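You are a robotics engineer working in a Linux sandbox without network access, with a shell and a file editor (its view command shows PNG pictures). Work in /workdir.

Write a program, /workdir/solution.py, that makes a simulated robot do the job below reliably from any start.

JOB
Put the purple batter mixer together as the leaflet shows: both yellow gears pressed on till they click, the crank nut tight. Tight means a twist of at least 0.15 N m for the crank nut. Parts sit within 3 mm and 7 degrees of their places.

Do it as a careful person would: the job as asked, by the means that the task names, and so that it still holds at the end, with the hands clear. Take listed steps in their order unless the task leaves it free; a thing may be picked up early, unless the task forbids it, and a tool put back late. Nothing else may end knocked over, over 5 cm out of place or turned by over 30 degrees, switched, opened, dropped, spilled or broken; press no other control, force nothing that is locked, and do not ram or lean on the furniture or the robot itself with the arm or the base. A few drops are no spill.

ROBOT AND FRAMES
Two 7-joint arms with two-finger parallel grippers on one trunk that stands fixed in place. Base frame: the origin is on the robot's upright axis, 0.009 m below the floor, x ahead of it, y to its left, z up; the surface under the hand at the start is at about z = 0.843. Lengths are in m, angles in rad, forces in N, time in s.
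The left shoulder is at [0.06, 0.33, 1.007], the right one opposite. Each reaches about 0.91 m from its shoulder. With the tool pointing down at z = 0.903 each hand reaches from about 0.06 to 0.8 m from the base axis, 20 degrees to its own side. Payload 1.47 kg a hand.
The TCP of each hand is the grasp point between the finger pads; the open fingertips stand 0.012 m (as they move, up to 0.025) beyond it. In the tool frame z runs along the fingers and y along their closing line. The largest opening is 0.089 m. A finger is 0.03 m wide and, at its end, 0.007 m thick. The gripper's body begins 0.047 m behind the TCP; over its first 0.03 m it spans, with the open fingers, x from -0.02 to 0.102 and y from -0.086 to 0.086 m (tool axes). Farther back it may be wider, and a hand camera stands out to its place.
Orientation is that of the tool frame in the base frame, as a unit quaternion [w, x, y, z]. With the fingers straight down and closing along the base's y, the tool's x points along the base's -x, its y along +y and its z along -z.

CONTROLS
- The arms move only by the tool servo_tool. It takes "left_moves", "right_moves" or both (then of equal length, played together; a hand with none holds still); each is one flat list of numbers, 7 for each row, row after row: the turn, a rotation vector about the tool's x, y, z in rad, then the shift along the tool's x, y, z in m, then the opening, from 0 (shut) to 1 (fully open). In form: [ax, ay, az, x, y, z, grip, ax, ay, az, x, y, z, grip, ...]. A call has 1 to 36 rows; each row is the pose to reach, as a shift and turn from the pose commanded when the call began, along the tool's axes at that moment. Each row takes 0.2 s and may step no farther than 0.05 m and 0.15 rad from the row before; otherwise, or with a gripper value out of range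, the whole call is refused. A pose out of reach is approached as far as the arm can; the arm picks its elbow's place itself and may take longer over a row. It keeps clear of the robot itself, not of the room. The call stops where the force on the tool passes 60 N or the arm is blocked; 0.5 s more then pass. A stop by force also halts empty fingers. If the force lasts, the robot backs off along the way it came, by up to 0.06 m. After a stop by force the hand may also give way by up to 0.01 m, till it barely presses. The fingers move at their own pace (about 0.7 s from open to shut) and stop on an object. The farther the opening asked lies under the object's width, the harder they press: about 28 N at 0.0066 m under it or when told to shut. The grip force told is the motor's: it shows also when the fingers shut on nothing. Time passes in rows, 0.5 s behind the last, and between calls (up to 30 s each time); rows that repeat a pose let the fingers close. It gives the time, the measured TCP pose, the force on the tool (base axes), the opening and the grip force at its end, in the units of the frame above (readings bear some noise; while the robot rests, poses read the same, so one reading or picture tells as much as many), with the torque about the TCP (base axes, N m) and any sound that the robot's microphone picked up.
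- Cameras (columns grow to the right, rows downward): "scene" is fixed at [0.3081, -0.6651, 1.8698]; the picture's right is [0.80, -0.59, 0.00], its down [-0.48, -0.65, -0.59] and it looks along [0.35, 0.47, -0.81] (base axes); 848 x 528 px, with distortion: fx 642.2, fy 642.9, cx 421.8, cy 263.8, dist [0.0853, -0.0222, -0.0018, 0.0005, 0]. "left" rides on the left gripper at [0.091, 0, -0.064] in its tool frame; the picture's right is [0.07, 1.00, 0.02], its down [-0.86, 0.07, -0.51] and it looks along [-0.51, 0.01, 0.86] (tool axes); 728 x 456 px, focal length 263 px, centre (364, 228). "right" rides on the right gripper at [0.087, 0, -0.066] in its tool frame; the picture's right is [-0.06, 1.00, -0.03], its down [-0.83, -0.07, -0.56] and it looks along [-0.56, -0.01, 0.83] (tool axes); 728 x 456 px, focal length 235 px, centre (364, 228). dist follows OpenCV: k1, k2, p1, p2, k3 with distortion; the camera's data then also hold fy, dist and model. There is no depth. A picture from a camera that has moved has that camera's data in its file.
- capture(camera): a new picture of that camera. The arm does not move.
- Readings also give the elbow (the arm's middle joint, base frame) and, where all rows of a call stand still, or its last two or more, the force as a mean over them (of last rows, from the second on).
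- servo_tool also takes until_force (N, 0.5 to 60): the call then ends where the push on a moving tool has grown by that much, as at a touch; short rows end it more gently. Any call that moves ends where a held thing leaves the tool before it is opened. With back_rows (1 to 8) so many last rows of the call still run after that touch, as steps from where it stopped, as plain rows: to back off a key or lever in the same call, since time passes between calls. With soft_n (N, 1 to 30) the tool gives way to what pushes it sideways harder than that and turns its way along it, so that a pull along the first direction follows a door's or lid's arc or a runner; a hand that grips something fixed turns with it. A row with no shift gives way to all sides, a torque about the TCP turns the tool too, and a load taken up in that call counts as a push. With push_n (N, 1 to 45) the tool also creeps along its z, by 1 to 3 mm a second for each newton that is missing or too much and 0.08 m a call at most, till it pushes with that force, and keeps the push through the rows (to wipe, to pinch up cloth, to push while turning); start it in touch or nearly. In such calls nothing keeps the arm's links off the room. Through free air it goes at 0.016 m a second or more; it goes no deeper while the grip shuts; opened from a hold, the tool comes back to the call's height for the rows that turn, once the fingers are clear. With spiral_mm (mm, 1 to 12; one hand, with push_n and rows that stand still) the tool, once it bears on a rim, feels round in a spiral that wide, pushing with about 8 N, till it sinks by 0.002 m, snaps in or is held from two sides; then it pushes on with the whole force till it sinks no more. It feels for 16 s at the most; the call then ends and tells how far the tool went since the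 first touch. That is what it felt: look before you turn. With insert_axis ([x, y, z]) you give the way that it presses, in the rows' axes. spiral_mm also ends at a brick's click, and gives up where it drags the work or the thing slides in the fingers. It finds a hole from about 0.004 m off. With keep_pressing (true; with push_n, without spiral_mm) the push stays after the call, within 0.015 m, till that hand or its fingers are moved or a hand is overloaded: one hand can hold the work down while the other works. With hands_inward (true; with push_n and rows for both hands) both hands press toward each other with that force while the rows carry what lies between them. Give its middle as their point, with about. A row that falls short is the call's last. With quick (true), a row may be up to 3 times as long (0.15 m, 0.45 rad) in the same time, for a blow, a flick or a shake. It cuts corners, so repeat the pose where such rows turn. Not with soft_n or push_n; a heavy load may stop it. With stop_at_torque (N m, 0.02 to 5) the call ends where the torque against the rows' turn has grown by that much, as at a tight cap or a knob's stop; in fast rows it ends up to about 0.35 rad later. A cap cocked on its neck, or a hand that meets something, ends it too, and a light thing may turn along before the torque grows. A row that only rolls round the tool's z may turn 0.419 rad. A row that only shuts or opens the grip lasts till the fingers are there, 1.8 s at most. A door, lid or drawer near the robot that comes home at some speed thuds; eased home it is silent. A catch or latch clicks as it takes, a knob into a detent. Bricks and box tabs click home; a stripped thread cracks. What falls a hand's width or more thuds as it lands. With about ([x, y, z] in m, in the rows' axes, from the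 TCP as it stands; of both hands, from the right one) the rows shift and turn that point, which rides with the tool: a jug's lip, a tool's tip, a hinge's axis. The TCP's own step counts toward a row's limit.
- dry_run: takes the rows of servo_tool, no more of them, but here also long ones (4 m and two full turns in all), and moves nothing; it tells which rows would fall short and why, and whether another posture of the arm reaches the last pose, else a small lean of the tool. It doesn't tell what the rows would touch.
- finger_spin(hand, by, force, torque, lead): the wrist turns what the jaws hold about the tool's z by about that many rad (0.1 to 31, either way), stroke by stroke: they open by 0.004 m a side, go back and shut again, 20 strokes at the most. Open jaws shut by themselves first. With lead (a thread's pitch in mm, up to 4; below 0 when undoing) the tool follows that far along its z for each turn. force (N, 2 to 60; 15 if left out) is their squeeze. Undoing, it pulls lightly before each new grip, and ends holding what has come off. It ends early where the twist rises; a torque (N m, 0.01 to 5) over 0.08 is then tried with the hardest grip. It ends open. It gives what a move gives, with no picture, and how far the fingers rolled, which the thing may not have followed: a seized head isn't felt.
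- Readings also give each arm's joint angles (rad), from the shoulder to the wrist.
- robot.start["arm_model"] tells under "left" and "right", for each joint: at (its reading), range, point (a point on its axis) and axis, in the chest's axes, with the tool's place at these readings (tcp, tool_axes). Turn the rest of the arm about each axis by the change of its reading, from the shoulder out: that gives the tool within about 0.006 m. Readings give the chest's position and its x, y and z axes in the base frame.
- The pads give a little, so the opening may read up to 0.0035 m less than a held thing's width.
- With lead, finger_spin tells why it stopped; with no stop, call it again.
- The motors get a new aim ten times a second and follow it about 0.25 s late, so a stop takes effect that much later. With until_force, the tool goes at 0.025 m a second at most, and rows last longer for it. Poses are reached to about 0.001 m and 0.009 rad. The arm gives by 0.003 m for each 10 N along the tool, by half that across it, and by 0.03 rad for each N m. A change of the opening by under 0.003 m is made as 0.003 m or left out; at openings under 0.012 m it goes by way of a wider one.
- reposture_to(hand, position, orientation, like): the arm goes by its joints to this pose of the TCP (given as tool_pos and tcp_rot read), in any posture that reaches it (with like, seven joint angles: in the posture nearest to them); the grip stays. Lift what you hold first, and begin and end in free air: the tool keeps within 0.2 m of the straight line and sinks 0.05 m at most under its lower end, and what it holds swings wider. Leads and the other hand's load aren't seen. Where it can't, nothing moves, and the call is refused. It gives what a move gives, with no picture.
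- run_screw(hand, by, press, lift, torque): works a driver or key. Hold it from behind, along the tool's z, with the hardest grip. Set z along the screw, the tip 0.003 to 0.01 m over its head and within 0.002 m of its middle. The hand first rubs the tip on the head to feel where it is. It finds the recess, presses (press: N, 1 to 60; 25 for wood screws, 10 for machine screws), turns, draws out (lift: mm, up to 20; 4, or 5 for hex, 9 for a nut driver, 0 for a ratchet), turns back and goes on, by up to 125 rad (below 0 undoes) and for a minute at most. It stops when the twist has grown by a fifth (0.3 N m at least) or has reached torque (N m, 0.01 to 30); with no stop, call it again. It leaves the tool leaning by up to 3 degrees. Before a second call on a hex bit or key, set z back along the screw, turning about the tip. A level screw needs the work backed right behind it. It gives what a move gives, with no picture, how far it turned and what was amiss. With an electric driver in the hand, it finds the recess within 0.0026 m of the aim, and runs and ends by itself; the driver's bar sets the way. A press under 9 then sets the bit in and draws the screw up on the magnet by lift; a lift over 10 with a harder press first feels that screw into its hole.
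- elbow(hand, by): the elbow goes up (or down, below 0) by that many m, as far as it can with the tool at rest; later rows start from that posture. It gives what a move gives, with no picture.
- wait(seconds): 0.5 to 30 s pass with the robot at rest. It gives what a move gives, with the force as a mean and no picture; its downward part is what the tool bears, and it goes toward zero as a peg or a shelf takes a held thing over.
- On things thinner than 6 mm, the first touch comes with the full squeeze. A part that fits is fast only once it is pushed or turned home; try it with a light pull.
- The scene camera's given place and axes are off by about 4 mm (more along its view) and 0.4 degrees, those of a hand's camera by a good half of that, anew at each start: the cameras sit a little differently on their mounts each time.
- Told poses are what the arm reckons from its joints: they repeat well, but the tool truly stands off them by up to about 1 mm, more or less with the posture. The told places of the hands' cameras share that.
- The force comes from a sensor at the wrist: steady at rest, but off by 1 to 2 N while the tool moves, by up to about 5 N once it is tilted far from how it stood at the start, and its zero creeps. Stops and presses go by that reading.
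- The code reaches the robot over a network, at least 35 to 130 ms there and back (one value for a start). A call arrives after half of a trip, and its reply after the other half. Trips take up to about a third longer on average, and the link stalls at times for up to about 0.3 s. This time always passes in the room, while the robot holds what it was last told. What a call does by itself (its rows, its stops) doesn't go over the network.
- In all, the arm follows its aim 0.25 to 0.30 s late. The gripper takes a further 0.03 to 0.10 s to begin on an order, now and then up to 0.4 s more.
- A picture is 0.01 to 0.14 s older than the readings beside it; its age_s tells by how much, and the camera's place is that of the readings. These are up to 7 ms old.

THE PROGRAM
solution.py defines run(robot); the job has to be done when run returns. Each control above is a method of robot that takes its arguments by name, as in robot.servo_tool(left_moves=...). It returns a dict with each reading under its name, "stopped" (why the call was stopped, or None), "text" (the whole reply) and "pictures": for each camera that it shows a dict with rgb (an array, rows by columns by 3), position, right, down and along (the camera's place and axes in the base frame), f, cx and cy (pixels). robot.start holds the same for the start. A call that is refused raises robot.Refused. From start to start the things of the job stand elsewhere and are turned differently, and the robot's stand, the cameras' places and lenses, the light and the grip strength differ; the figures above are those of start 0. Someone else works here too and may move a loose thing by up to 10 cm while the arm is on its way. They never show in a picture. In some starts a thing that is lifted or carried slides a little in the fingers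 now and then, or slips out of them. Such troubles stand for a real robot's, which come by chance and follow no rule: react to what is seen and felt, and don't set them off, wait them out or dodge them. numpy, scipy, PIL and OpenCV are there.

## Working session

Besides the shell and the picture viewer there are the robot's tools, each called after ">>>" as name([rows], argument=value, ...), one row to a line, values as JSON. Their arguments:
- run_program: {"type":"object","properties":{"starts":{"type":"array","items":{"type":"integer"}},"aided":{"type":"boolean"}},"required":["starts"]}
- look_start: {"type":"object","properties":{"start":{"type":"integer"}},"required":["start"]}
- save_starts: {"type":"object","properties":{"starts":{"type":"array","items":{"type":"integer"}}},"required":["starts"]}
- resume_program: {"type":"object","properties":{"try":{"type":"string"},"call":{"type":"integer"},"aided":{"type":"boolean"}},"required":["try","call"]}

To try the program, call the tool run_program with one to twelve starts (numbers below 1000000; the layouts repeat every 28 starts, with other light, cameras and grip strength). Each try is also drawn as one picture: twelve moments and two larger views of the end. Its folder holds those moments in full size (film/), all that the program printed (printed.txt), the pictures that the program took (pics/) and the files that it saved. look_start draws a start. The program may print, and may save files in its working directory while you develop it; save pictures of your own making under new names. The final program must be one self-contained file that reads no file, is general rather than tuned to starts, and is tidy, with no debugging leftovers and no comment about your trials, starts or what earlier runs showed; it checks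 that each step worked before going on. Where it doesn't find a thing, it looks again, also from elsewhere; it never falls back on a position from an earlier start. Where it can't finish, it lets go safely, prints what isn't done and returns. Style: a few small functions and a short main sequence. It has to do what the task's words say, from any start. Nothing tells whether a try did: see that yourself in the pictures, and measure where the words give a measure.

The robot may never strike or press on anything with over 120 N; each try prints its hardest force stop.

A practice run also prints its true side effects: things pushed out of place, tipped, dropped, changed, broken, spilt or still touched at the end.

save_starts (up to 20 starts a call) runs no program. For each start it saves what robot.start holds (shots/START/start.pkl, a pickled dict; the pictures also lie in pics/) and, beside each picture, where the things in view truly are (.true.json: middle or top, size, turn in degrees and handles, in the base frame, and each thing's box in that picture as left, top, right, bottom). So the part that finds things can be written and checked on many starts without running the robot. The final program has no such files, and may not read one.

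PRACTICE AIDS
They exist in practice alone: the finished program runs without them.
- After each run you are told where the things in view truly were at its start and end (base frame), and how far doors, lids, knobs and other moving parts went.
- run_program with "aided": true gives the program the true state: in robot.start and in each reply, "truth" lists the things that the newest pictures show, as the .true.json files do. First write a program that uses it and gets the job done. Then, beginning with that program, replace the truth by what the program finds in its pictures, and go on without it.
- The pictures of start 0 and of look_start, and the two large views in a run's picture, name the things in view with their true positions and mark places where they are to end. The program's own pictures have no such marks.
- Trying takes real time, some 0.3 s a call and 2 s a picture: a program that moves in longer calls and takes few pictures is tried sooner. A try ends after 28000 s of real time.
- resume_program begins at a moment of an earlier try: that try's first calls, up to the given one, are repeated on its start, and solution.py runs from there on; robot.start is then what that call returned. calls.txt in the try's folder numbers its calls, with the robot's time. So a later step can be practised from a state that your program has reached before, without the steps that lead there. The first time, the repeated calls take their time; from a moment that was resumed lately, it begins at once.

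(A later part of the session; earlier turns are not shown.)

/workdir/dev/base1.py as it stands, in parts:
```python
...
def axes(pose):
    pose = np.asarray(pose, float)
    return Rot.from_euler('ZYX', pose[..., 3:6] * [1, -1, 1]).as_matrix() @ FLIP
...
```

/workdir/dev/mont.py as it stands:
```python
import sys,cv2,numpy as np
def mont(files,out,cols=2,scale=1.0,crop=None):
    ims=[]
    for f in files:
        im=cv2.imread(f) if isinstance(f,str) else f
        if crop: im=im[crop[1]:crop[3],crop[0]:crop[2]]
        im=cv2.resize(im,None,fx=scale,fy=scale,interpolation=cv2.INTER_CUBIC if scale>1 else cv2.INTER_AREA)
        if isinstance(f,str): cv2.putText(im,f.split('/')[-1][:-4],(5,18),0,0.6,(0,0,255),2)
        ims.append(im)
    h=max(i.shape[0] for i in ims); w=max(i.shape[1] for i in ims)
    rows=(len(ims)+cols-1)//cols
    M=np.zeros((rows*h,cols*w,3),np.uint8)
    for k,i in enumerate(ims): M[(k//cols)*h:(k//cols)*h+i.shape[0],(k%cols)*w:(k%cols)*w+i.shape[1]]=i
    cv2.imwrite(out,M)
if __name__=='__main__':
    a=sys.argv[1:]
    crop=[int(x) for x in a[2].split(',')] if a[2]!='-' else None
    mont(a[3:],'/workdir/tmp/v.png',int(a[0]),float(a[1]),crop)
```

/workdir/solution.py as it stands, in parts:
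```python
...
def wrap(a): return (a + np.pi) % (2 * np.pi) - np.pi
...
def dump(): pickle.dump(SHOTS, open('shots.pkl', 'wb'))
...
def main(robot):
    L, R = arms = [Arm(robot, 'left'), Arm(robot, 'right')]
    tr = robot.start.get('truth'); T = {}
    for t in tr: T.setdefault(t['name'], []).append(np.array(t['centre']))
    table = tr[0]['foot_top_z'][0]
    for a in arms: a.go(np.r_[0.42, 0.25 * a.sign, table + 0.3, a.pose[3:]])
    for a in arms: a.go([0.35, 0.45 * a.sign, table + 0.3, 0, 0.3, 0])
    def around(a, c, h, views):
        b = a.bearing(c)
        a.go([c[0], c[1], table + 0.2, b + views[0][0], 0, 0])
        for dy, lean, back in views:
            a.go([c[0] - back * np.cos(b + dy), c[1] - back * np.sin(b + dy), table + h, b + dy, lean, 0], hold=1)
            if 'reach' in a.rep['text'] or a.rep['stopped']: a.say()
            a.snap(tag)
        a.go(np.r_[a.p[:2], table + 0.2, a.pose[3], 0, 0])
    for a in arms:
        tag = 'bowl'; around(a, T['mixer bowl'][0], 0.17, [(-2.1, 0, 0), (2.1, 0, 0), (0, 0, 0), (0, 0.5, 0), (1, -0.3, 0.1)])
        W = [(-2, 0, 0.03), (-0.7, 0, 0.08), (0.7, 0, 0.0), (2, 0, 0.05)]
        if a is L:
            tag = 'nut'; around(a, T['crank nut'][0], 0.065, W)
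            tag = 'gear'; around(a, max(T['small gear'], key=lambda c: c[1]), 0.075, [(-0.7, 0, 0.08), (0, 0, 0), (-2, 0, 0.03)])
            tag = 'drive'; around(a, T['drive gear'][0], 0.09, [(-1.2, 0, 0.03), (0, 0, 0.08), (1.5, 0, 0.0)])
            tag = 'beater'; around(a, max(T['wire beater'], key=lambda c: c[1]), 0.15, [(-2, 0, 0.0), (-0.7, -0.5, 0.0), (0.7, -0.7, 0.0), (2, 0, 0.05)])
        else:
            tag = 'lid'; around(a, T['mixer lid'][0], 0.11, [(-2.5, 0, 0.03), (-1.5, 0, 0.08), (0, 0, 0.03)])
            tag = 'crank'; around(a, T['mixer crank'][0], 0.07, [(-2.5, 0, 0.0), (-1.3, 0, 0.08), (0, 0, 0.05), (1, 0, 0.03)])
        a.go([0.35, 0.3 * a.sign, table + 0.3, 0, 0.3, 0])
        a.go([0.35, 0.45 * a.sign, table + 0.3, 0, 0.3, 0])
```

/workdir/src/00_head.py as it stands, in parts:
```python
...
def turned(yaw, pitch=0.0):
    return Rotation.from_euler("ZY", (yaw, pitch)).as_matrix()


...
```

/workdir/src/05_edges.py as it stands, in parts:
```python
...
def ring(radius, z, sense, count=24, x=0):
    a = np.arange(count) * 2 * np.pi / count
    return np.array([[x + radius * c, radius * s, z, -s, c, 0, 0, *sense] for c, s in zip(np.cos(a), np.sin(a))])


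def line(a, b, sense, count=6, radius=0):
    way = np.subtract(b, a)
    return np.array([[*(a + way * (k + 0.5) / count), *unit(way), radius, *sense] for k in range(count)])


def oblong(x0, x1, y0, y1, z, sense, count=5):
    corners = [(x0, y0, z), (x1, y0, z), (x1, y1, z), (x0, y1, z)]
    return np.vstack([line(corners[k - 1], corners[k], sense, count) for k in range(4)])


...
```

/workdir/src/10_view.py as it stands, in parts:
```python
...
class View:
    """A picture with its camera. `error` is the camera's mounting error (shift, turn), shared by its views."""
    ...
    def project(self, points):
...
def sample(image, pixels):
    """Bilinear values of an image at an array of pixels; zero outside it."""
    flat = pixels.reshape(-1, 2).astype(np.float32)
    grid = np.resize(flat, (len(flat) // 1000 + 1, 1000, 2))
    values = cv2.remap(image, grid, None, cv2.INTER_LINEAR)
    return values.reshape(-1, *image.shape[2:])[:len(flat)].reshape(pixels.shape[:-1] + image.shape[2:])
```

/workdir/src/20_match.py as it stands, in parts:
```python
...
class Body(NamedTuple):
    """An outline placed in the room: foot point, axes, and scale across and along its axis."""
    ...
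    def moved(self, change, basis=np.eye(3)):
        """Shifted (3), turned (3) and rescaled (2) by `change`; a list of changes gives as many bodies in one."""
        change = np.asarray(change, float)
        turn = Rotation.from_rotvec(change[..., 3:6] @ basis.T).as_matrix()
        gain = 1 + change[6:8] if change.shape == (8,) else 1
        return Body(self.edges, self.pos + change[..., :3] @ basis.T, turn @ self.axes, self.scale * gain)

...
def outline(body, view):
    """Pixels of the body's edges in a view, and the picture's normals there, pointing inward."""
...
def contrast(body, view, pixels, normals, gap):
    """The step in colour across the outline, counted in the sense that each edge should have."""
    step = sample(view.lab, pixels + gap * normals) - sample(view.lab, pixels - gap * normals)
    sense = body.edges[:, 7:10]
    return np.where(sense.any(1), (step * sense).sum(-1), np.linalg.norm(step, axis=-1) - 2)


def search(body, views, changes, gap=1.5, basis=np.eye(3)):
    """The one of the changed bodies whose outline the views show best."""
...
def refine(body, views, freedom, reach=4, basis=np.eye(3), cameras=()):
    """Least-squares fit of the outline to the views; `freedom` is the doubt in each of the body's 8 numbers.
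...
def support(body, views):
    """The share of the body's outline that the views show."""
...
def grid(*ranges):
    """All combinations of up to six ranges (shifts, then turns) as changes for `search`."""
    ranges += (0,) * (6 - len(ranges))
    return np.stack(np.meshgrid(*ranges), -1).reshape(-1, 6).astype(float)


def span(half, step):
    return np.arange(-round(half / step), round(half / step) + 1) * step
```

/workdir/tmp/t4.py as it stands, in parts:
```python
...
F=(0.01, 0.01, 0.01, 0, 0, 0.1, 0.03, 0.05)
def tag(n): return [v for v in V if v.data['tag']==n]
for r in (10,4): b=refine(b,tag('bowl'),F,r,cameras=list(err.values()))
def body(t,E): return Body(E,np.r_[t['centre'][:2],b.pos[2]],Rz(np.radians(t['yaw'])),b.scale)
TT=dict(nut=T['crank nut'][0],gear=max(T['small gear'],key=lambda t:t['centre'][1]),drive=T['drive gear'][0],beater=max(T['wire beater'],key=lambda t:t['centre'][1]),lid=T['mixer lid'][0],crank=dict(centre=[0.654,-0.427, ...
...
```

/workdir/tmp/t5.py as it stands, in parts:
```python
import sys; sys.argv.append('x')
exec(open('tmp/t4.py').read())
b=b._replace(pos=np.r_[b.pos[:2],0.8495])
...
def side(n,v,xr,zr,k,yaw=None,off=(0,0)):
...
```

View /workdir/tmp/v.png

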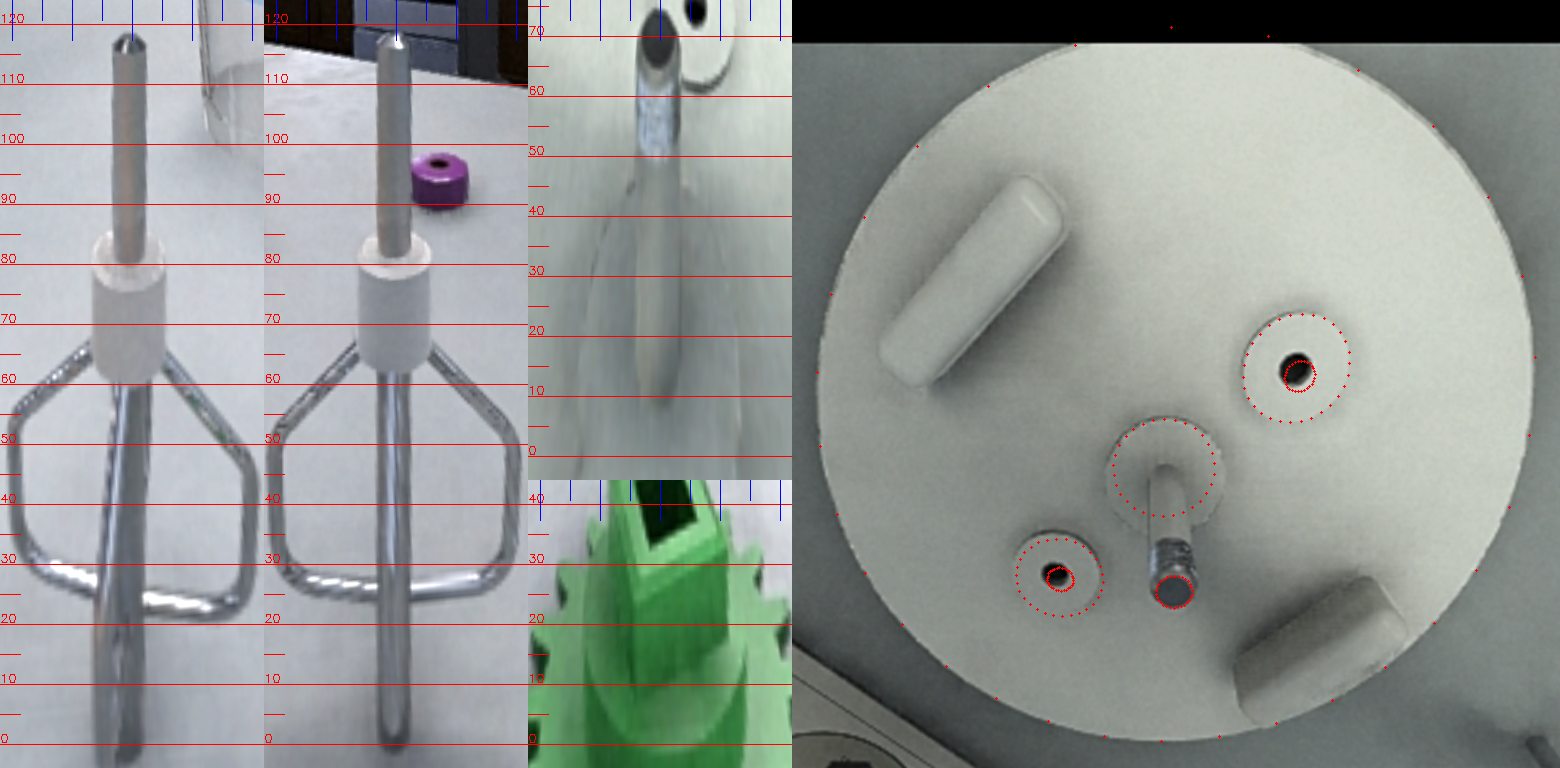

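```bash
cd /workdir
cat > tmp/t6.py <<'E'
import sys; sys.argv.append('x')
exec(open('tmp/t4.py').read())
b=b._replace(pos=np.r_[b.pos[:2],0.8497])
def top(B,v,z,xr,yr,k,step=10):
    X,Y=np.meshgrid(np.arange(xr[0],xr[1],1/k),np.arange(yr[1],yr[0],-1/k))
    P=B.pos+(np.stack([X,Y,X*0+z],-1)*B.scale[[0,0,1]])@B.axes.T
    im=sample(v.data['rgb'],v.project(P))[...,::-1].astype(np.float32)
    lo=np.percentile(im,2); im=np.clip((im-lo)*(240/(np.percentile(im,99.5)-lo)),0,255).astype(np.uint8).copy()
    for x in range(-100,101,step):
        for y in range(-100,101,step): cv2.circle(im,(int((x-xr[0])*k),int((yr[1]-y)*k)),2 if x and y else 3,(0,0,255),-1)
    cv2.putText(im,f'z{z}',(3,15),0,.5,(255,0,0),2)
    return im
lid=body(TT['lid'],np.vstack([ring(77.5,13,LIGHT,60)]+[ring(3.5,15,DARK,16,x) for x in (34.5,-34.5)]))
lid=refine(lid,tag('lid'),(.003,.003,0,0,0,.05,0,0))
def scan(B,V,mk,A,Z):
    sc=np.array([[np.mean([np.mean(np.tanh(contrast(bb,v,*outline(bb,v),1.0)/15)) for v in V]) for bb in [B._replace(edges=mk(a,z)) for z in Z]] for a in A])
    pk=np.argwhere((sc==ndimage.maximum_filter(sc,5)))
    return sorted([(round(float(sc[i,j]),2),round(float(A[i]),2),float(Z[j])) for i,j in pk])[::-1][:3]
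V=tag('lid'); Z=np.arange(5,22,.5)
print('disc',scan(lid,V,lambda r,z:ring(r,z,LIGHT,60),np.arange(74,80,.25),Z))
print('hole',scan(lid,V,lambda r,z:np.vstack([ring(r,z,DARK,16,x) for x in (34.5,-34.5)]),np.arange(2,5,.25),Z))
print('boss',scan(lid,V,lambda r,z:np.vstack([ring(r,z,LIGHT,24,x) for x in (34.5,-34.5)]),np.arange(8,13,.25),Z))
print('mid',scan(lid,V,lambda r,z:ring(r,z,LIGHT,24),np.arange(10,15,.25),Z))
dr=refine(body(TT['drive'],oblong(-4.15,4.15,-4.15,4.15,40,DARK)),tag('drive'),(.003,.003,0,0,0,.05,0,0))
print('hub',scan(dr,tag('drive'),lambda r,z:ring(r,z,LIGHT,24),np.arange(10,17,.25),np.arange(12,30,.5)))
print('hubfoot',scan(dr,tag('drive'),lambda r,z:ring(r,z,DARK,24),np.arange(10,17,.25),np.arange(2,14,.5)))
ge=refine(body(TT['gear'],ring(3,20,DARK)),tag('gear'),(.003,.003,0,0,0,0,0,0))
cr=body(TT['crank'],np.vstack([oblong(-7.75,7.75,-7.75,7.75,15,DARK),oblong(-12.5,12.5,-12.5,12.5,15,ANY)])); cr=refine(cr._replace(pos=cr.at(-26,-1.2)),tag('crank'),(.003,.003,0,0,0,.05,0,0))
ims=[top(lid,V[0],35,(-35,35),(20,90),5),top(lid,V[1],35,(-35,35),(20,90),5),top(lid,V[2],35,(-35,35),(20,90),5),top(lid,V[2],13,(-35,35),(20,90),5)]
ims+=[top(lid,V[0],35,(-35,35),(-90,-20),5),top(lid,V[1],35,(-35,35),(-90,-20),5),top(lid,V[2],35,(-35,35),(-90,-20),5),top(cr,tag('crank')[1],5,(-15,72),(-43,44),4)]
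ims+=[top(dr,tag('drive')[1],8,(-29,29),(-29,29),6,5),top(dr,tag('drive')[2],8,(-29,29),(-29,29),6,5),top(ge,tag('gear')[0],6,(-16,16),(-16,16),11,5),top(ge,tag('gear')[1],6,(-16,16),(-16,16),11,5)]
mont(ims,'tmp/v.png',4)
E
python3 tmp/t6.py
```

```text
disc [(0.51, 74.75, 15.5), (-0.0, 79.75, 21.0)]
hole [(0.78, 3.0, 15.5), (0.27, 2.0, 5.0)]
boss [(0.2, 10.25, 15.5)]
mid [(0.15, 12.75, 16.5), (0.01, 11.5, 7.0), (-0.01, 10.0, 5.0)]Traceback (most recent call last):
  File "/workdir/tmp/t6.py", line 24, in <module>
    dr=refine(body(TT['drive'],oblong(-4.15,4.15,-4.15,4.15,40,DARK)),tag('drive'),(.003,.003,0,0,0,.05,0,0))
  File "<string>", line 84, in refine
ValueError: not enough values to unpack (expected 4, got 0)
```

View /workdir/tmp/v.png

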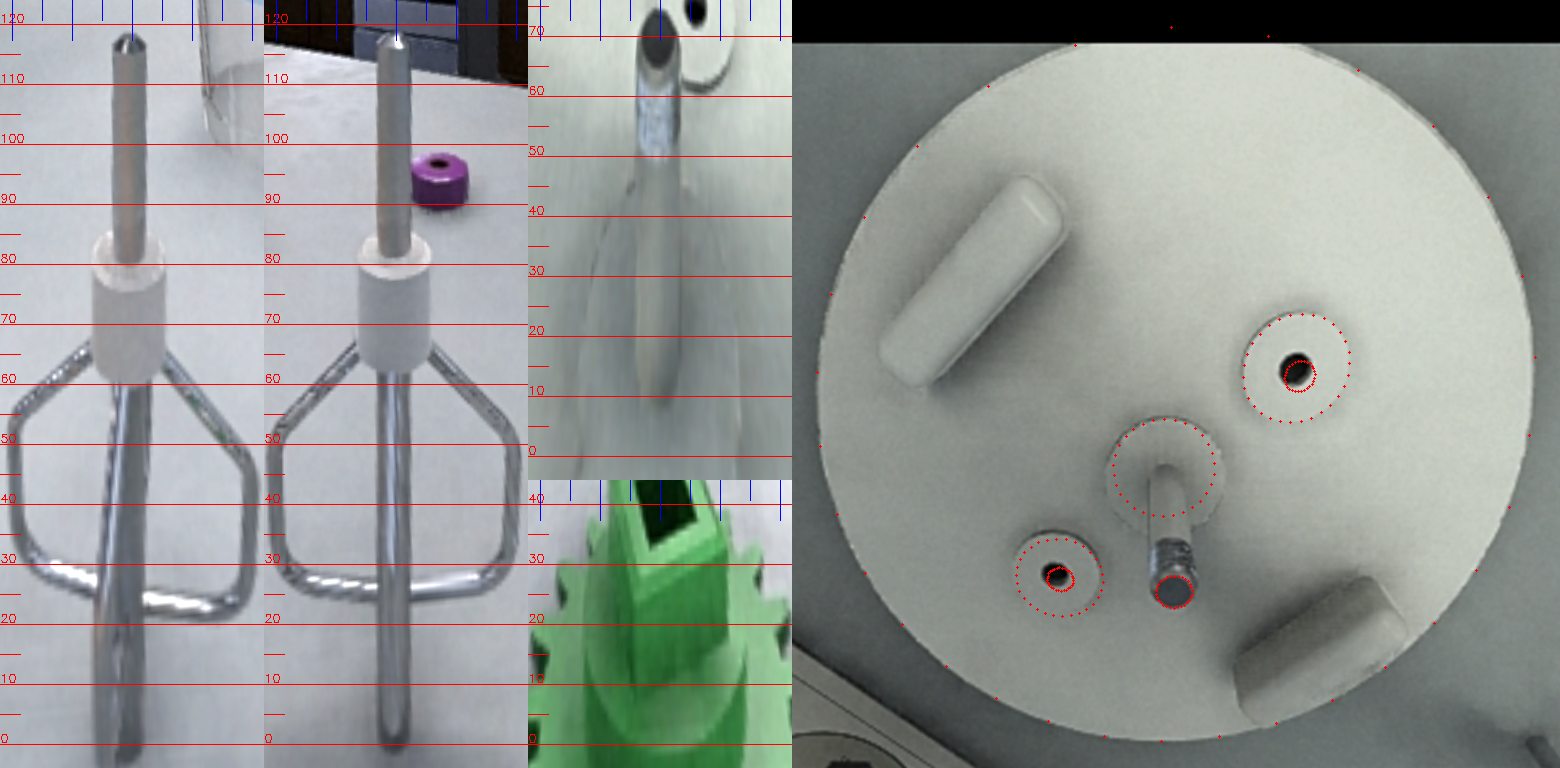

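```bash
cd /workdir && sed -i 's/^def tag(n): return \[v for v in V /VV=V\ndef tag(n): return [v for v in VV /' tmp/t4.py && python3 tmp/t6.py | tail -2
```

```text
hub [(0.1, 13.5, 24.0), (0.05, 12.5, 19.5), (0.05, 10.0, 12.0)]
hubfoot [(0.19, 13.5, 8.0), (0.11, 16.5, 13.5), (0.08, 16.75, 4.0)]
```

View /workdir/tmp/v.png

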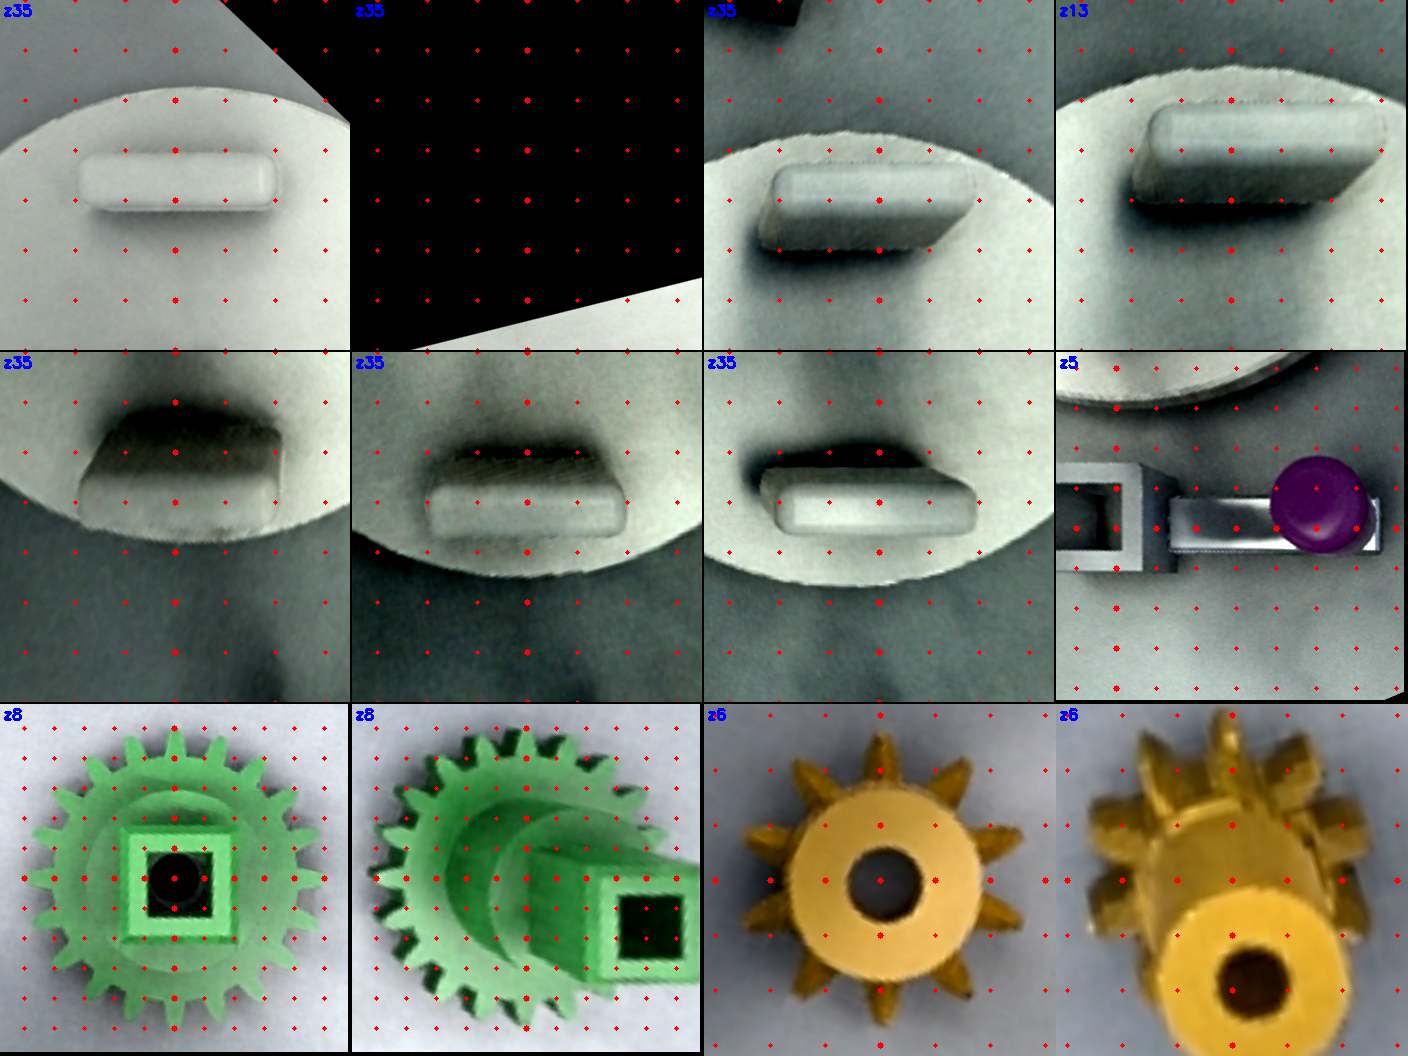

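```bash
cd /workdir
cat > src/06_shapes.py <<'E'
def teeth(count, root, tip, z, sense):
    """The flanks of a gear's teeth; one tooth lies on the x axis."""
    tooth = np.vstack([line((root, -1.7, z), (tip, -0.7, z), sense, 2), line((tip, 0.7, z), (root, 1.7, z), sense, 2)])
    turns = (turned(2 * np.pi * k / count).T for k in range(count))
    return np.vstack([np.c_[tooth[:, :3] @ turn, tooth[:, 3:6] @ turn, tooth[:, 6:]] for turn in turns])


SOCKET_X, SOCKET_Z, RIM_Z, BOSS_Z, COLLAR_Z = 34.5, 25.2, 95, 15.5, 73.5
SIDES = (SOCKET_X, -SOCKET_X)
RIM = ring(75, RIM_Z, PURPLE, 48)
SOCKETS = np.vstack([ring(8, SOCKET_Z, LIGHT, 20, x) for x in SIDES])
BOWL = np.vstack([RIM, ring(72, RIM_Z, DARK, 60), SOCKETS])
BEATER = np.vstack([rod(2.9, 2, 24, ANY), rod(2.9, 30, 60, ANY), rod(6, 66, 81, LIGHT, 8), rod(2.9, 85, 116, ANY, 8)])
DISC = ring(76.5, 13.5, LIGHT, 60)
HOLES = np.vstack([ring(3.2, BOSS_Z, DARK, 12, x) for x in SIDES])
BOSSES = np.vstack([ring(10.25, BOSS_Z, LIGHT, 20, x) for x in SIDES])
POST = rod(3.75, 42, 66, ANY, 8)
LID = np.vstack([DISC, HOLES, BOSSES, POST])
HUB = np.vstack([ring(3, 20, DARK, 16), ring(7.8, 20, YELLOW, 20)])
GEAR = np.vstack([HUB, teeth(10, 9.5, 13, 5, YELLOW)])
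SQUARE = oblong(-4.15, 4.15, -4.15, 4.15, 40, DARK, 8)
DRIVE = np.vstack([SQUARE, teeth(20, 21, 24.5, 8, GREEN)])
CRANK = np.vstack([oblong(-7.75, 7.75, -7.75, 7.75, 15, DARK, 7), oblong(-12.45, 12.45, -12.45, 12.45, 15, ANY),
                   line((16, -7, 6), (44, -7, 6), ANY), line((44, 7, 6), (16, 7, 6), ANY), rod(9.2, 12, 32, PURPLE, x=56)])
NUT = np.vstack([ring(4.05, 16, DARK, 16), ring(5.6, 16, YELLOW, 20), ring(13, 15, PURPLE, 30)])
E
cat > src/40_hand.py <<'E'
# ---------------------------------------------------------------- the hands

FLIP = np.diag([1.0, -1.0, -1.0])
OPENING, TIP = 0.089, 0.025         # widest opening; how far nearly shut fingertips stand beyond the TCP


class Trouble(Exception):
    """A step didn't go as it should."""


def tool_axes(pose):
    """A pose is x, y, z, the heading of the camera's side, the lean toward it, and the lean sideways."""
    angles = np.asarray(pose, float)[..., 3:] * (1, -1, 1)
    return (Rotation.from_euler("ZYX", angles.reshape(-1, 3)).as_matrix() @ FLIP).reshape(angles.shape + (3,))


def pose_of(pos, axes):
    return np.concatenate([pos, Rotation.from_matrix(axes @ FLIP).as_euler("ZYX") * (1, -1, 1)], -1)


class Hand:
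    def __init__(self, robot, side):
        self.robot, self.side, self.sign = robot, side, 1 if side == "left" else -1
        self.shoulder = np.add(robot.start["chest position"], robot.start["arm_model"][side]["point"][0])
        self.error, self.grip = np.zeros(6), 1.0
        self.read(robot.start)

    def read(self, reply):
        self.reply, self.pos = reply, np.array(reply[self.side + "_tool_pos"])
        self.axes = Rotation.from_quat(np.roll(reply[self.side + "_tcp_rot"], -1)).as_matrix()
        self.pose, self.width = pose_of(self.pos, self.axes), reply[self.side + "_grip_width"]
        self.force, self.torque = np.array(reply[self.side + "_ft_force"]), np.array(reply[self.side + "_wrist_torque"])
        return reply

    def view(self, picture):
        """The picture as a view in which the fingers and the gripper's body are masked out."""
        half, tip = self.width / 2, TIP + 0.002 if self.width < 0.08 else 0.015
        solids = [box((-0.02, 0.03), (-0.06, 0.06), (-0.08, -0.05))]
        for s in (1, -1):
            solids.append(box((-0.017, 0.017), (s * (half - 0.001), s * (half + 0.012)), (-0.03, tip)))
            solids.append(box((-0.02, 0.022), (s * half, s * (half + 0.04)), (-0.08, tip - 0.037)))
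        return View(picture, self.error, [self.pos + solid @ self.axes.T for solid in solids])

    def look(self):
        return self.view(self.robot.capture(camera=self.side)["pictures"][self.side])

    def play(self, poses, **options):
        """Runs through the poses, one a row."""
        poses = np.atleast_2d(poses)
        turns = Rotation.from_matrix(self.axes.T @ tool_axes(poses)).as_rotvec()
        rows = np.c_[turns, (poses[:, :3] - self.pos) @ self.axes, np.full(len(poses), self.grip)]
        return self.read(self.robot.servo_tool(**{self.side + "_moves": rows.ravel().tolist()}, **options))

    def twist(self, pose):
        """The pose's heading against the way out from the shoulder; the wrist ends near half a turn either way."""
        out = pose[..., :2] - self.shoulder[:2]
        return wrap(pose[..., 3] - np.arctan2(out[..., 1], out[..., 0]))

    def between(self, a, b, step=0.03):
        """Rows from one pose to another, turning the way round that the wrist allows."""
        way = b - a
        way[3] = wrap(way[3] - self.twist(b) + self.twist(a)) + self.twist(b) - self.twist(a)
        count = int(max(np.linalg.norm(way[:3]) / step, np.abs(way[3:]).sum() / 0.14)) + 1
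        return a + np.arange(1, count + 1)[:, None] / count * way

    def move(self, pose, step=0.03, exact=False):
        pose = np.asarray(pose, float)
        for _ in range(4):
            rows = self.between(self.pose, pose, step)
            if self.play(rows[:36])["stopped"]:
                raise Trouble(f"the {self.side} hand was stopped: {self.reply['stopped']}")
            if len(rows) <= 36 and np.linalg.norm(pose[:3] - self.pos) < (0.00025 if exact else 0.004):
                return
        if np.linalg.norm(pose[:3] - self.pos) > 0.004:
            raise Trouble(f"the {self.side} hand fell short")

    def shifted(self, shift, turn=0.0):
        return self.pose + np.r_[shift, turn, 0, 0]

    def jaws(self, width):
        self.grip = float(np.clip(width / OPENING, 0, 1))
        self.play([self.pose] * 2)

    def touch(self, depth, force):
        """Goes straight down by `depth`, or till the push has grown by `force`."""
        return self.play(self.between(self.pose, self.shifted(-depth * UP), max(0.0015, depth / 30)), until_force=force)

    def press(self, force, turns=(0,) * 5, **options):
        """Pushes along the fingers while turning through `turns` about the upright."""
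        return self.play([self.shifted((0, 0, 0), turn) for turn in turns], push_n=force, **options)
E
cat > dev/hook.py <<'E'

# ---- development hooks
import pickle, time, traceback
LOG, SHOTS = open('log.txt', 'w'), []
def log(*a): print(*a, file=LOG, flush=True)
def r(x, n=1, k=1000): return np.round(np.asarray(x, float) * k, n).tolist()
_read, _view = Hand.read, View.__init__
def read(s, rep):
    _read(s, rep)
    extra = [l for l in rep['text'].split('\n') if not l.startswith(('left_', 'right_', 'chest', 't:')) and 'joints allow' not in l]
    log('   .', rep.get('t'), s.side[0], r(s.pos), r(s.pose[3:], 3, 1), 'F', s.force.tolist(), 'T', s.torque.tolist(), 'w', r(s.width), rep[s.side + '_gripper_force'], 'q', r(rep[s.side + '_joint angles'], 1, 1), rep['stopped'] or '', extra or '')
    return rep
def view(s, picture, error, hidden=()):
    _view(s, picture, error, hidden); s.n = len(SHOTS)
    SHOTS.append((picture, error, hidden))
Hand.read, View.__init__ = read, view
FITS = []
def draw(tag, bodies, views, size=300):
    for v in views:
        px = np.vstack([outline(b, v)[0] for b in bodies])
        c = (px.min(0) + px.max(0)) / 2; h = min(400, np.ptp(px, axis=0).max() / 2 + 12); k = size / 2 / h
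        im = cv2.warpAffine(v.data['rgb'][:, :, ::-1], np.array([[k, 0, size / 2 - k * c[0]], [0, k, size / 2 - k * c[1]]]), (size, size), flags=cv2.INTER_CUBIC)
        im = np.clip(im * (215 / max(60, np.percentile(im, 99.5))), 0, 255).astype(np.uint8)
        for q in (px - c) * k + size / 2: cv2.circle(im, (int(round(q[0])), int(round(q[1]))), 1, (0, 0, 255), -1)
        cv2.putText(im, f'{tag} #{v.n}', (3, 14), 0, 0.5, (255, 255, 0), 2)
        os.makedirs('fits', exist_ok=True); cv2.imwrite(f'fits/{len(FITS):03d}.png', im); FITS.append(tag)
import os
_run = run
def run(robot):
    t0 = time.process_time()
    try: _run(robot)
    finally:
        pickle.dump(SHOTS, open('views.pkl', 'wb')); log('cpu', time.process_time() - t0)
E
cat > dev/e4.py <<'E'
def run(robot):
    L, R = hands = [Hand(robot, 'left'), Hand(robot, 'right')]
    T = {}
    for t in robot.start['truth']: T.setdefault(t['name'], []).append(t)
    t = T['mixer bowl'][0]; table = t['foot_top_z'][0]
    bowl = Body(BOWL, np.r_[t['centre'][:2], table], turned(np.radians(t['yaw'])), np.array([t['size'][0] / 150, t['size'][2] / 95]))
    def body(t, E): return Body(E, np.r_[t['centre'][:2], table], turned(np.radians(t['yaw'])), bowl.scale)
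    def park(a): a.move(np.r_[a.pos[:2], table + 0.27, a.pose[3:]]); a.move([0.35, 0.4 * a.sign, table + 0.3, 0, 0.3, 0])
    def out(a, p): return np.arctan2(p[1] - a.shoulder[1], p[0] - a.shoulder[0])
    for a in hands: a.move(np.r_[0.42, 0.25 * a.sign, table + 0.3, a.pose[3:]])
    for a in hands: park(a)
    V = []
    for a in hands:
        for dy, lean in ((-2.1, 0), (2.1, 0), (0, 0), (0, 0.6)):
            a.move(np.r_[bowl.pos[:2], table + 0.19, out(a, bowl.pos) + dy, lean, 0]); V.append(a.look())
        park(a)
    for k in (10, 4): bowl = refine(bowl, V, (0.01, 0.01, 0.001, 0, 0, 0.1, 0.03, 0.05), k, cameras=[L.error, R.error])
    def two(a, b, p, h, yaw, tag, F=(.003, .003, .003, 0, 0, .05, 0, 0)):
        V = []
        for back in (0.08, 0.02):
            a.move(np.r_[p[:2] - back * np.array([np.cos(yaw), np.sin(yaw)]), p[2] + h, yaw, 0, 0], exact=True); V.append(a.look())
        n = search(b, V, grid(span(.003, .001), span(.003, .001)))
        n = refine(n, V, F); draw(tag, [n], V)
        log(tag, 'd', r(n.pos - b.pos), r(n.yaw - b.yaw), 'sup', support(n, V), 'z', r((n.pos[2] - table) / bowl.scale[1], 1, 1))
        return n
    def pick(a, b, z, yaw, w, tag):
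        g = b.at(z=z) + TIP * UP
        a.jaws(w); a.move(np.r_[g[:2], a.pos[2], yaw, 0, 0], exact=True); a.move(np.r_[g, yaw, 0, 0], 0.01, exact=True); a.jaws(0)
        held = b._replace(pos=(b.pos - a.pos) @ a.axes, axes=a.axes.T @ b.axes)
        a.move(a.shifted(0.03 * UP), 0.01)
        v = a.look(); b = world(a, held)
        n = refine(b, [v], (.003, .001, .0005, .01, .03, .05, 0, 0), basis=a.axes); draw(tag + ' held', [n], [v])
        log(tag, 'in hand', r((n.pos - b.pos) @ a.axes), r(Rotation.from_matrix(n.axes @ b.axes.T).as_rotvec() @ a.axes), 'sup', support(n, [v]))
        return b._replace(pos=(n.pos - a.pos) @ a.axes, axes=a.axes.T @ n.axes)
    def world(a, h): return h._replace(pos=a.pos + a.axes @ h.pos, axes=a.axes @ h.axes)
    def over(a, held, p, yaw, up):
        pose = np.r_[0, 0, 0, yaw, 0, 0]; pose[:3] = p + up * UP - tool_axes(pose) @ held.pos
        a.move(pose, 0.015, exact=True)
    def level(a, held, tag): log(tag, 'foot at', r((world(a, held).pos[2] - bowl.pos[2]) / bowl.scale[1], 1, 1), 'F', a.force)
    def to(a, p, z, yaw):
        a.move(np.r_[a.pos[:2], table + z, a.pose[3:]]); a.move(np.r_[p[:2], table + z, yaw, 0, 0])
    for t, a, x in zip(sorted(T['wire beater'], key=lambda t: -t['centre'][1]), hands, SIDES):
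        b = body(t, BEATER); yaw = out(a, b.pos)
        to(a, b.pos, 0.22, yaw)
        b = two(a, b, b.at(z=118), 0.04, yaw, 'beater', (.003, .003, .0005, 0, 0, 0, 0, 0))
        held = pick(a, b, 69, yaw, 0.035, 'beater')
        s = bowl.at(x, 0, SOCKET_Z); yaw = bowl.yaw if abs(wrap(bowl.yaw - out(a, s))) < 1.6 else bowl.yaw + np.pi
        to(a, s, 0.24, yaw)
        bb = two(a, bowl, s, 0.2, yaw, 'bowl'); s = bb.at(x, 0, SOCKET_Z)
        over(a, held, s, yaw, 0.06); over(a, held, s, yaw, 0.004)
        a.touch(0.03, 3); level(a, held, 'beater')
        a.jaws(0.03); a.move(a.shifted(0.1 * UP), 0.01); a.look(); park(a)
    a = R
    b = body(T['mixer lid'][0], LID); yaw = out(a, b.pos)
    yaw = b.yaw + np.pi / 2 + np.pi * round((yaw - b.yaw - np.pi / 2) / np.pi)
    to(a, b.pos, 0.2, yaw)
    b = two(a, b, b.at(z=70), 0.04, yaw, 'lid')
    held = pick(a, b, 30, yaw, 0.03, 'lid')
    yaw = out(a, bowl.pos) + wrap(a.pose[3] + bowl.yaw - world(a, held).yaw - out(a, bowl.pos), np.pi)
    to(a, bb.pos, 0.22, yaw)
    over(a, held, bb.at(z=130), yaw, 0.0)
    a.touch(0.05, 3); level(a, held, 'lid'); a.look()
    a.press(8, [0] * 8); level(a, held, 'lid'); a.look()
    lid = world(a, held)._replace(edges=np.vstack([DISC, BOSSES, POST] + [rod(2.9, 20, 34, DARK, x=x) for x in SIDES]))
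    a.jaws(0.03); a.move(a.shifted(0.07 * UP), 0.01); park(a)
    for t, a, x in zip(sorted(T['small gear'], key=lambda t: -t['centre'][1]), hands, SIDES):
        b = body(t, GEAR); b = b.moved([0, 0, 0, 0, 0, np.pi / 2]); yaw = out(a, b.pos) + 1
        to(a, b.pos, 0.22, yaw)
        b = two(a, b, b.at(z=20), 0.06, yaw, 'gear')
        held = pick(a, b, 10, yaw, 0.035, 'gear')
        yaw = out(a, lid.pos) + wrap(lid.yaw + np.pi / 2 - out(a, lid.pos), np.pi)
        to(a, lid.pos, 0.22, yaw)
        lid = two(a, lid, lid.at(x, 0, 70), 0.05, yaw, 'lid')
        over(a, held, lid.at(x, 0, 42), yaw, 0.03); over(a, held, lid.at(x, 0, 42), yaw, 0.002)
        a.touch(0.035, 3); level(a, held, 'gear'); a.look()
        for f in (10, 20, 30, 42):
            a.press(f); level(a, held, 'gear')
        a.move(a.shifted(0.008 * UP)) if 0 else 0
        a.jaws(0.026); a.move(a.shifted(0.07 * UP), 0.01); a.look(); park(a)
E
cat src/*.py dev/e4.py dev/hook.py > solution.py
```

```text
(no output)
```

>>> run_program(starts=[15], aided=true)

```text
start 15: the program ran to its end; ended at 332 s after 265 calls; force stops 0; side effects: none; picture: runs/007_start15/film.png
truly, at the start (base frame, m): mixer bowl middle [0.456, -0.176, 0.9], turned 160.0 degrees; wire beater middle [0.665, -0.161, 0.912], turned -135.0 degrees; wire beater middle [0.543, 0.165, 0.912], turned -111.0 degrees; mixer lid middle [0.67, -0.311, 0.887], turned 172.0 degrees; drive gear middle [0.694, 0.097, 0.872], turned -91.0 degrees; mixer crank middle [0.696, -0.46, 0.87], turned -22.0 degrees; small gear middle [0.502, -0.346, 0.862], turned -67.0 degrees; small gear middle [0.448, 0.042, 0.862], turned -136.0 degrees; crank nut middle [0.372, 0.113, 0.86], turned 12.0 degrees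; beater holder middle [0.578, 0.021, 0.867], turned -128.0 degrees; tumbler middle [0.508, 0.351, 0.899], turned 100.0 degrees; coffee crock middle [0.4, -0.546, 0.941], turned 160.0 degrees
truly, at the end (base frame, m): mixer bowl middle [0.457, -0.176, 0.9], turned 160.0 degrees; wire beater middle [0.492, -0.188, 0.917], turned -173.0 degrees; wire beater middle [0.422, -0.163, 0.917], turned -116.0 degrees; mixer lid middle [0.457, -0.176, 0.977], turned 162.0 degrees; drive gear middle [0.694, 0.097, 0.872], turned -91.0 degrees; mixer crank middle [0.696, -0.46, 0.87], turned -22.0 degrees; small gear middle [0.492, -0.188, 0.968], turned -56.0 degrees; small gear middle [0.422, -0.164, 0.968], turned 89.0 degrees; crank nut middle [0.372, 0.113, 0.86], turned 12.0 degrees; coffee crock middle [0.4, -0.546, 0.941], turned 160.0 degrees; tumbler middle [0.508, 0.351, 0.899], turned 100.0 degrees
```

```bash
cd /workdir; d=$(ls -d runs/* | tail -1); echo $d; grep -v -E "^   \..*\]  $" $d/log.txt | cut -c1-420; python3 dev/mont.py 6 0.9 - $d/fits/*.png
```

```text
runs/007_start15
beater d [0.8, -0.0, -0.0] 0.0 sup 0.5605169992467588 z -0.0
beater in hand [-1.8, 0.9, 0.0] [3.4, 15.7, -0.2] sup 0.8943649730714384
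bowl d [-0.2, 0.2, -0.2] -2.6 sup 0.9734056174294629 z -0.2
   . 105.7 l [422.0, -163.8, 951.4] [-0.362, 0.008, 0.001] F [0.1, 0.1, 0.7] T [-0.01, 0.04, -0.01] w 13.2 27.8 q [1.0, 0.5, -0.1, 1.4, 0.0, 1.2, 0.6] stopped in row 20 (left hand): the force on the tool changed by as much as was asked; the commanded pose now lies on the row's line, as far along as the tool got ["stopped in row 20 (left hand): the force on the tool changed by as much as was asked; the commanded pose 
beater foot at 5.2 F [0.1 0.1 0.7]
beater d [-1.0, -0.0, 0.0] 0.0 sup 0.5605872843323905 z 0.0
beater in hand [-0.5, 0.4, -0.0] [-10.3, 13.6, 2.3] sup 0.7092299176856509
bowl d [0.4, 0.9, -0.0] -0.8 sup 0.8558838812363723 z -0.0
   . 159.4 r [490.8, -187.9, 950.7] [-0.356, 0.001, -0.004] F [0.0, 0.0, 0.3] T [-0.01, -0.02, 0.01] w 13.2 27.3 q [0.1, -0.0, 0.2, 2.1, 0.0, 1.0, 0.7] stopped in row 20 (right hand): the force on the tool changed by as much as was asked; the commanded pose now lies on the row's line, as far along as the tool got ["stopped in row 20 (right hand): the force on the tool changed by as much as was asked; the commanded po
beater foot at 4.4 F [0.  0.  0.3]
lid d [-1.3, -2.1, 1.1] -7.8 sup 0.8560488953491333 z 1.0
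lid in hand [0.7, -0.8, 0.2] [0.2, 13.1, 2.2] sup 0.6797630365862393
   . 200.3 r [457.1, -175.7, 1002.2] [1.22, -0.002, 0.004] F [-0.2, -0.4, -1.5] T [0.01, -0.01, 0.01] w 8.4 27.4 q [0.6, -0.2, -0.2, 2.1, -0.0, 1.2, -0.8] stopped in row 25 (right hand): the force on the tool changed by as much as was asked; the commanded pose now lies on the row's line, as far along as the tool got ["stopped in row 25 (right hand): the force on the tool changed by as much as was asked; the commanded
lid foot at 93.9 F [-0.2 -0.4 -1.5]
lid foot at 89.2 F [-2.6 -1.7  6.5]
gear d [-1.0, 0.0, 0.2] 4.8 sup 0.9106445029077506 z 0.2
gear in hand [-0.1, -0.0, -0.0] [-0.2, -1.1, 1.4] sup 0.3431783262162271
lid d [-1.2, 0.2, 0.0] -2.0 sup 0.655299627332495 z 89.2
   . 258.4 l [421.0, -162.6, 993.9] [-1.922, -0.0, -0.007] F [0.3, 0.0, 1.0] T [-0.04, 0.05, -0.02] w 15.9 27.4 q [0.8, 0.5, 0.2, 1.3, -0.1, 1.4, -0.9] stopped in row 22 (left hand): the force on the tool changed by as much as was asked; the commanded pose now lies on the row's line, as far along as the tool got ["stopped in row 22 (left hand): the force on the tool changed by as much as was asked; the commanded pose
gear foot at 106.0 F [0.3 0.  1. ]
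gear foot at 105.7 F [-0.1  0.2 10.3]
gear foot at 105.6 F [-0.4  1.1 19.7]
gear foot at 105.2 F [-1.9  2.2 28.8]
   . 264.8 l [421.8, -165.4, 990.1] [-1.924, 0.018, 0.019] F [-5.0, 6.3, 42.1] T [0.18, 0.4, 0.0] w 15.9 28.2 q [0.8, 0.5, 0.2, 1.3, -0.1, 1.3, -0.9]  ['heard: snap']
gear foot at 102.3 F [-5.   6.3 42.1]
gear d [-1.7, -0.7, 0.2] 1.4 sup 0.8810310828198981 z 0.2
gear in hand [0.1, -1.1, 0.0] [-2.2, -3.4, -0.7] sup 0.5160845755231371
lid d [1.9, -0.8, 0.9] -12.8 sup 0.6249066261003715 z 90.0
   . 316.6 r [492.6, -189.5, 992.9] [1.211, 0.002, -0.001] F [0.0, -0.1, 0.8] T [0.02, 0.01, 0.01] w 15.6 28.0 q [0.6, -0.1, -0.3, 2.0, -0.0, 1.2, -0.9] stopped in row 23 (right hand): the force on the tool changed by as much as was asked; the commanded pose now lies on the row's line, as far along as the tool got ["stopped in row 23 (right hand): the force on the tool changed by as much as was asked; the commanded p
gear foot at 104.8 F [ 0.  -0.1  0.8]
gear foot at 104.3 F [-0.5 -0.4  9.3]
gear foot at 104.0 F [-4.  -1.5 20.2]
gear foot at 103.8 F [-8.  -3.  29.9]
   . 323.0 r [494.8, -188.7, 991.2] [1.211, 0.017, -0.007] F [-12.2, -5.6, 42.6] T [-0.05, 0.45, 0.03] w 15.6 28.0 q [0.6, -0.1, -0.3, 2.0, -0.0, 1.1, -0.9]  ['heard: snap']
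gear foot at 103.1 F [-12.2  -5.6  42.6]
cpu 2.29916884
```

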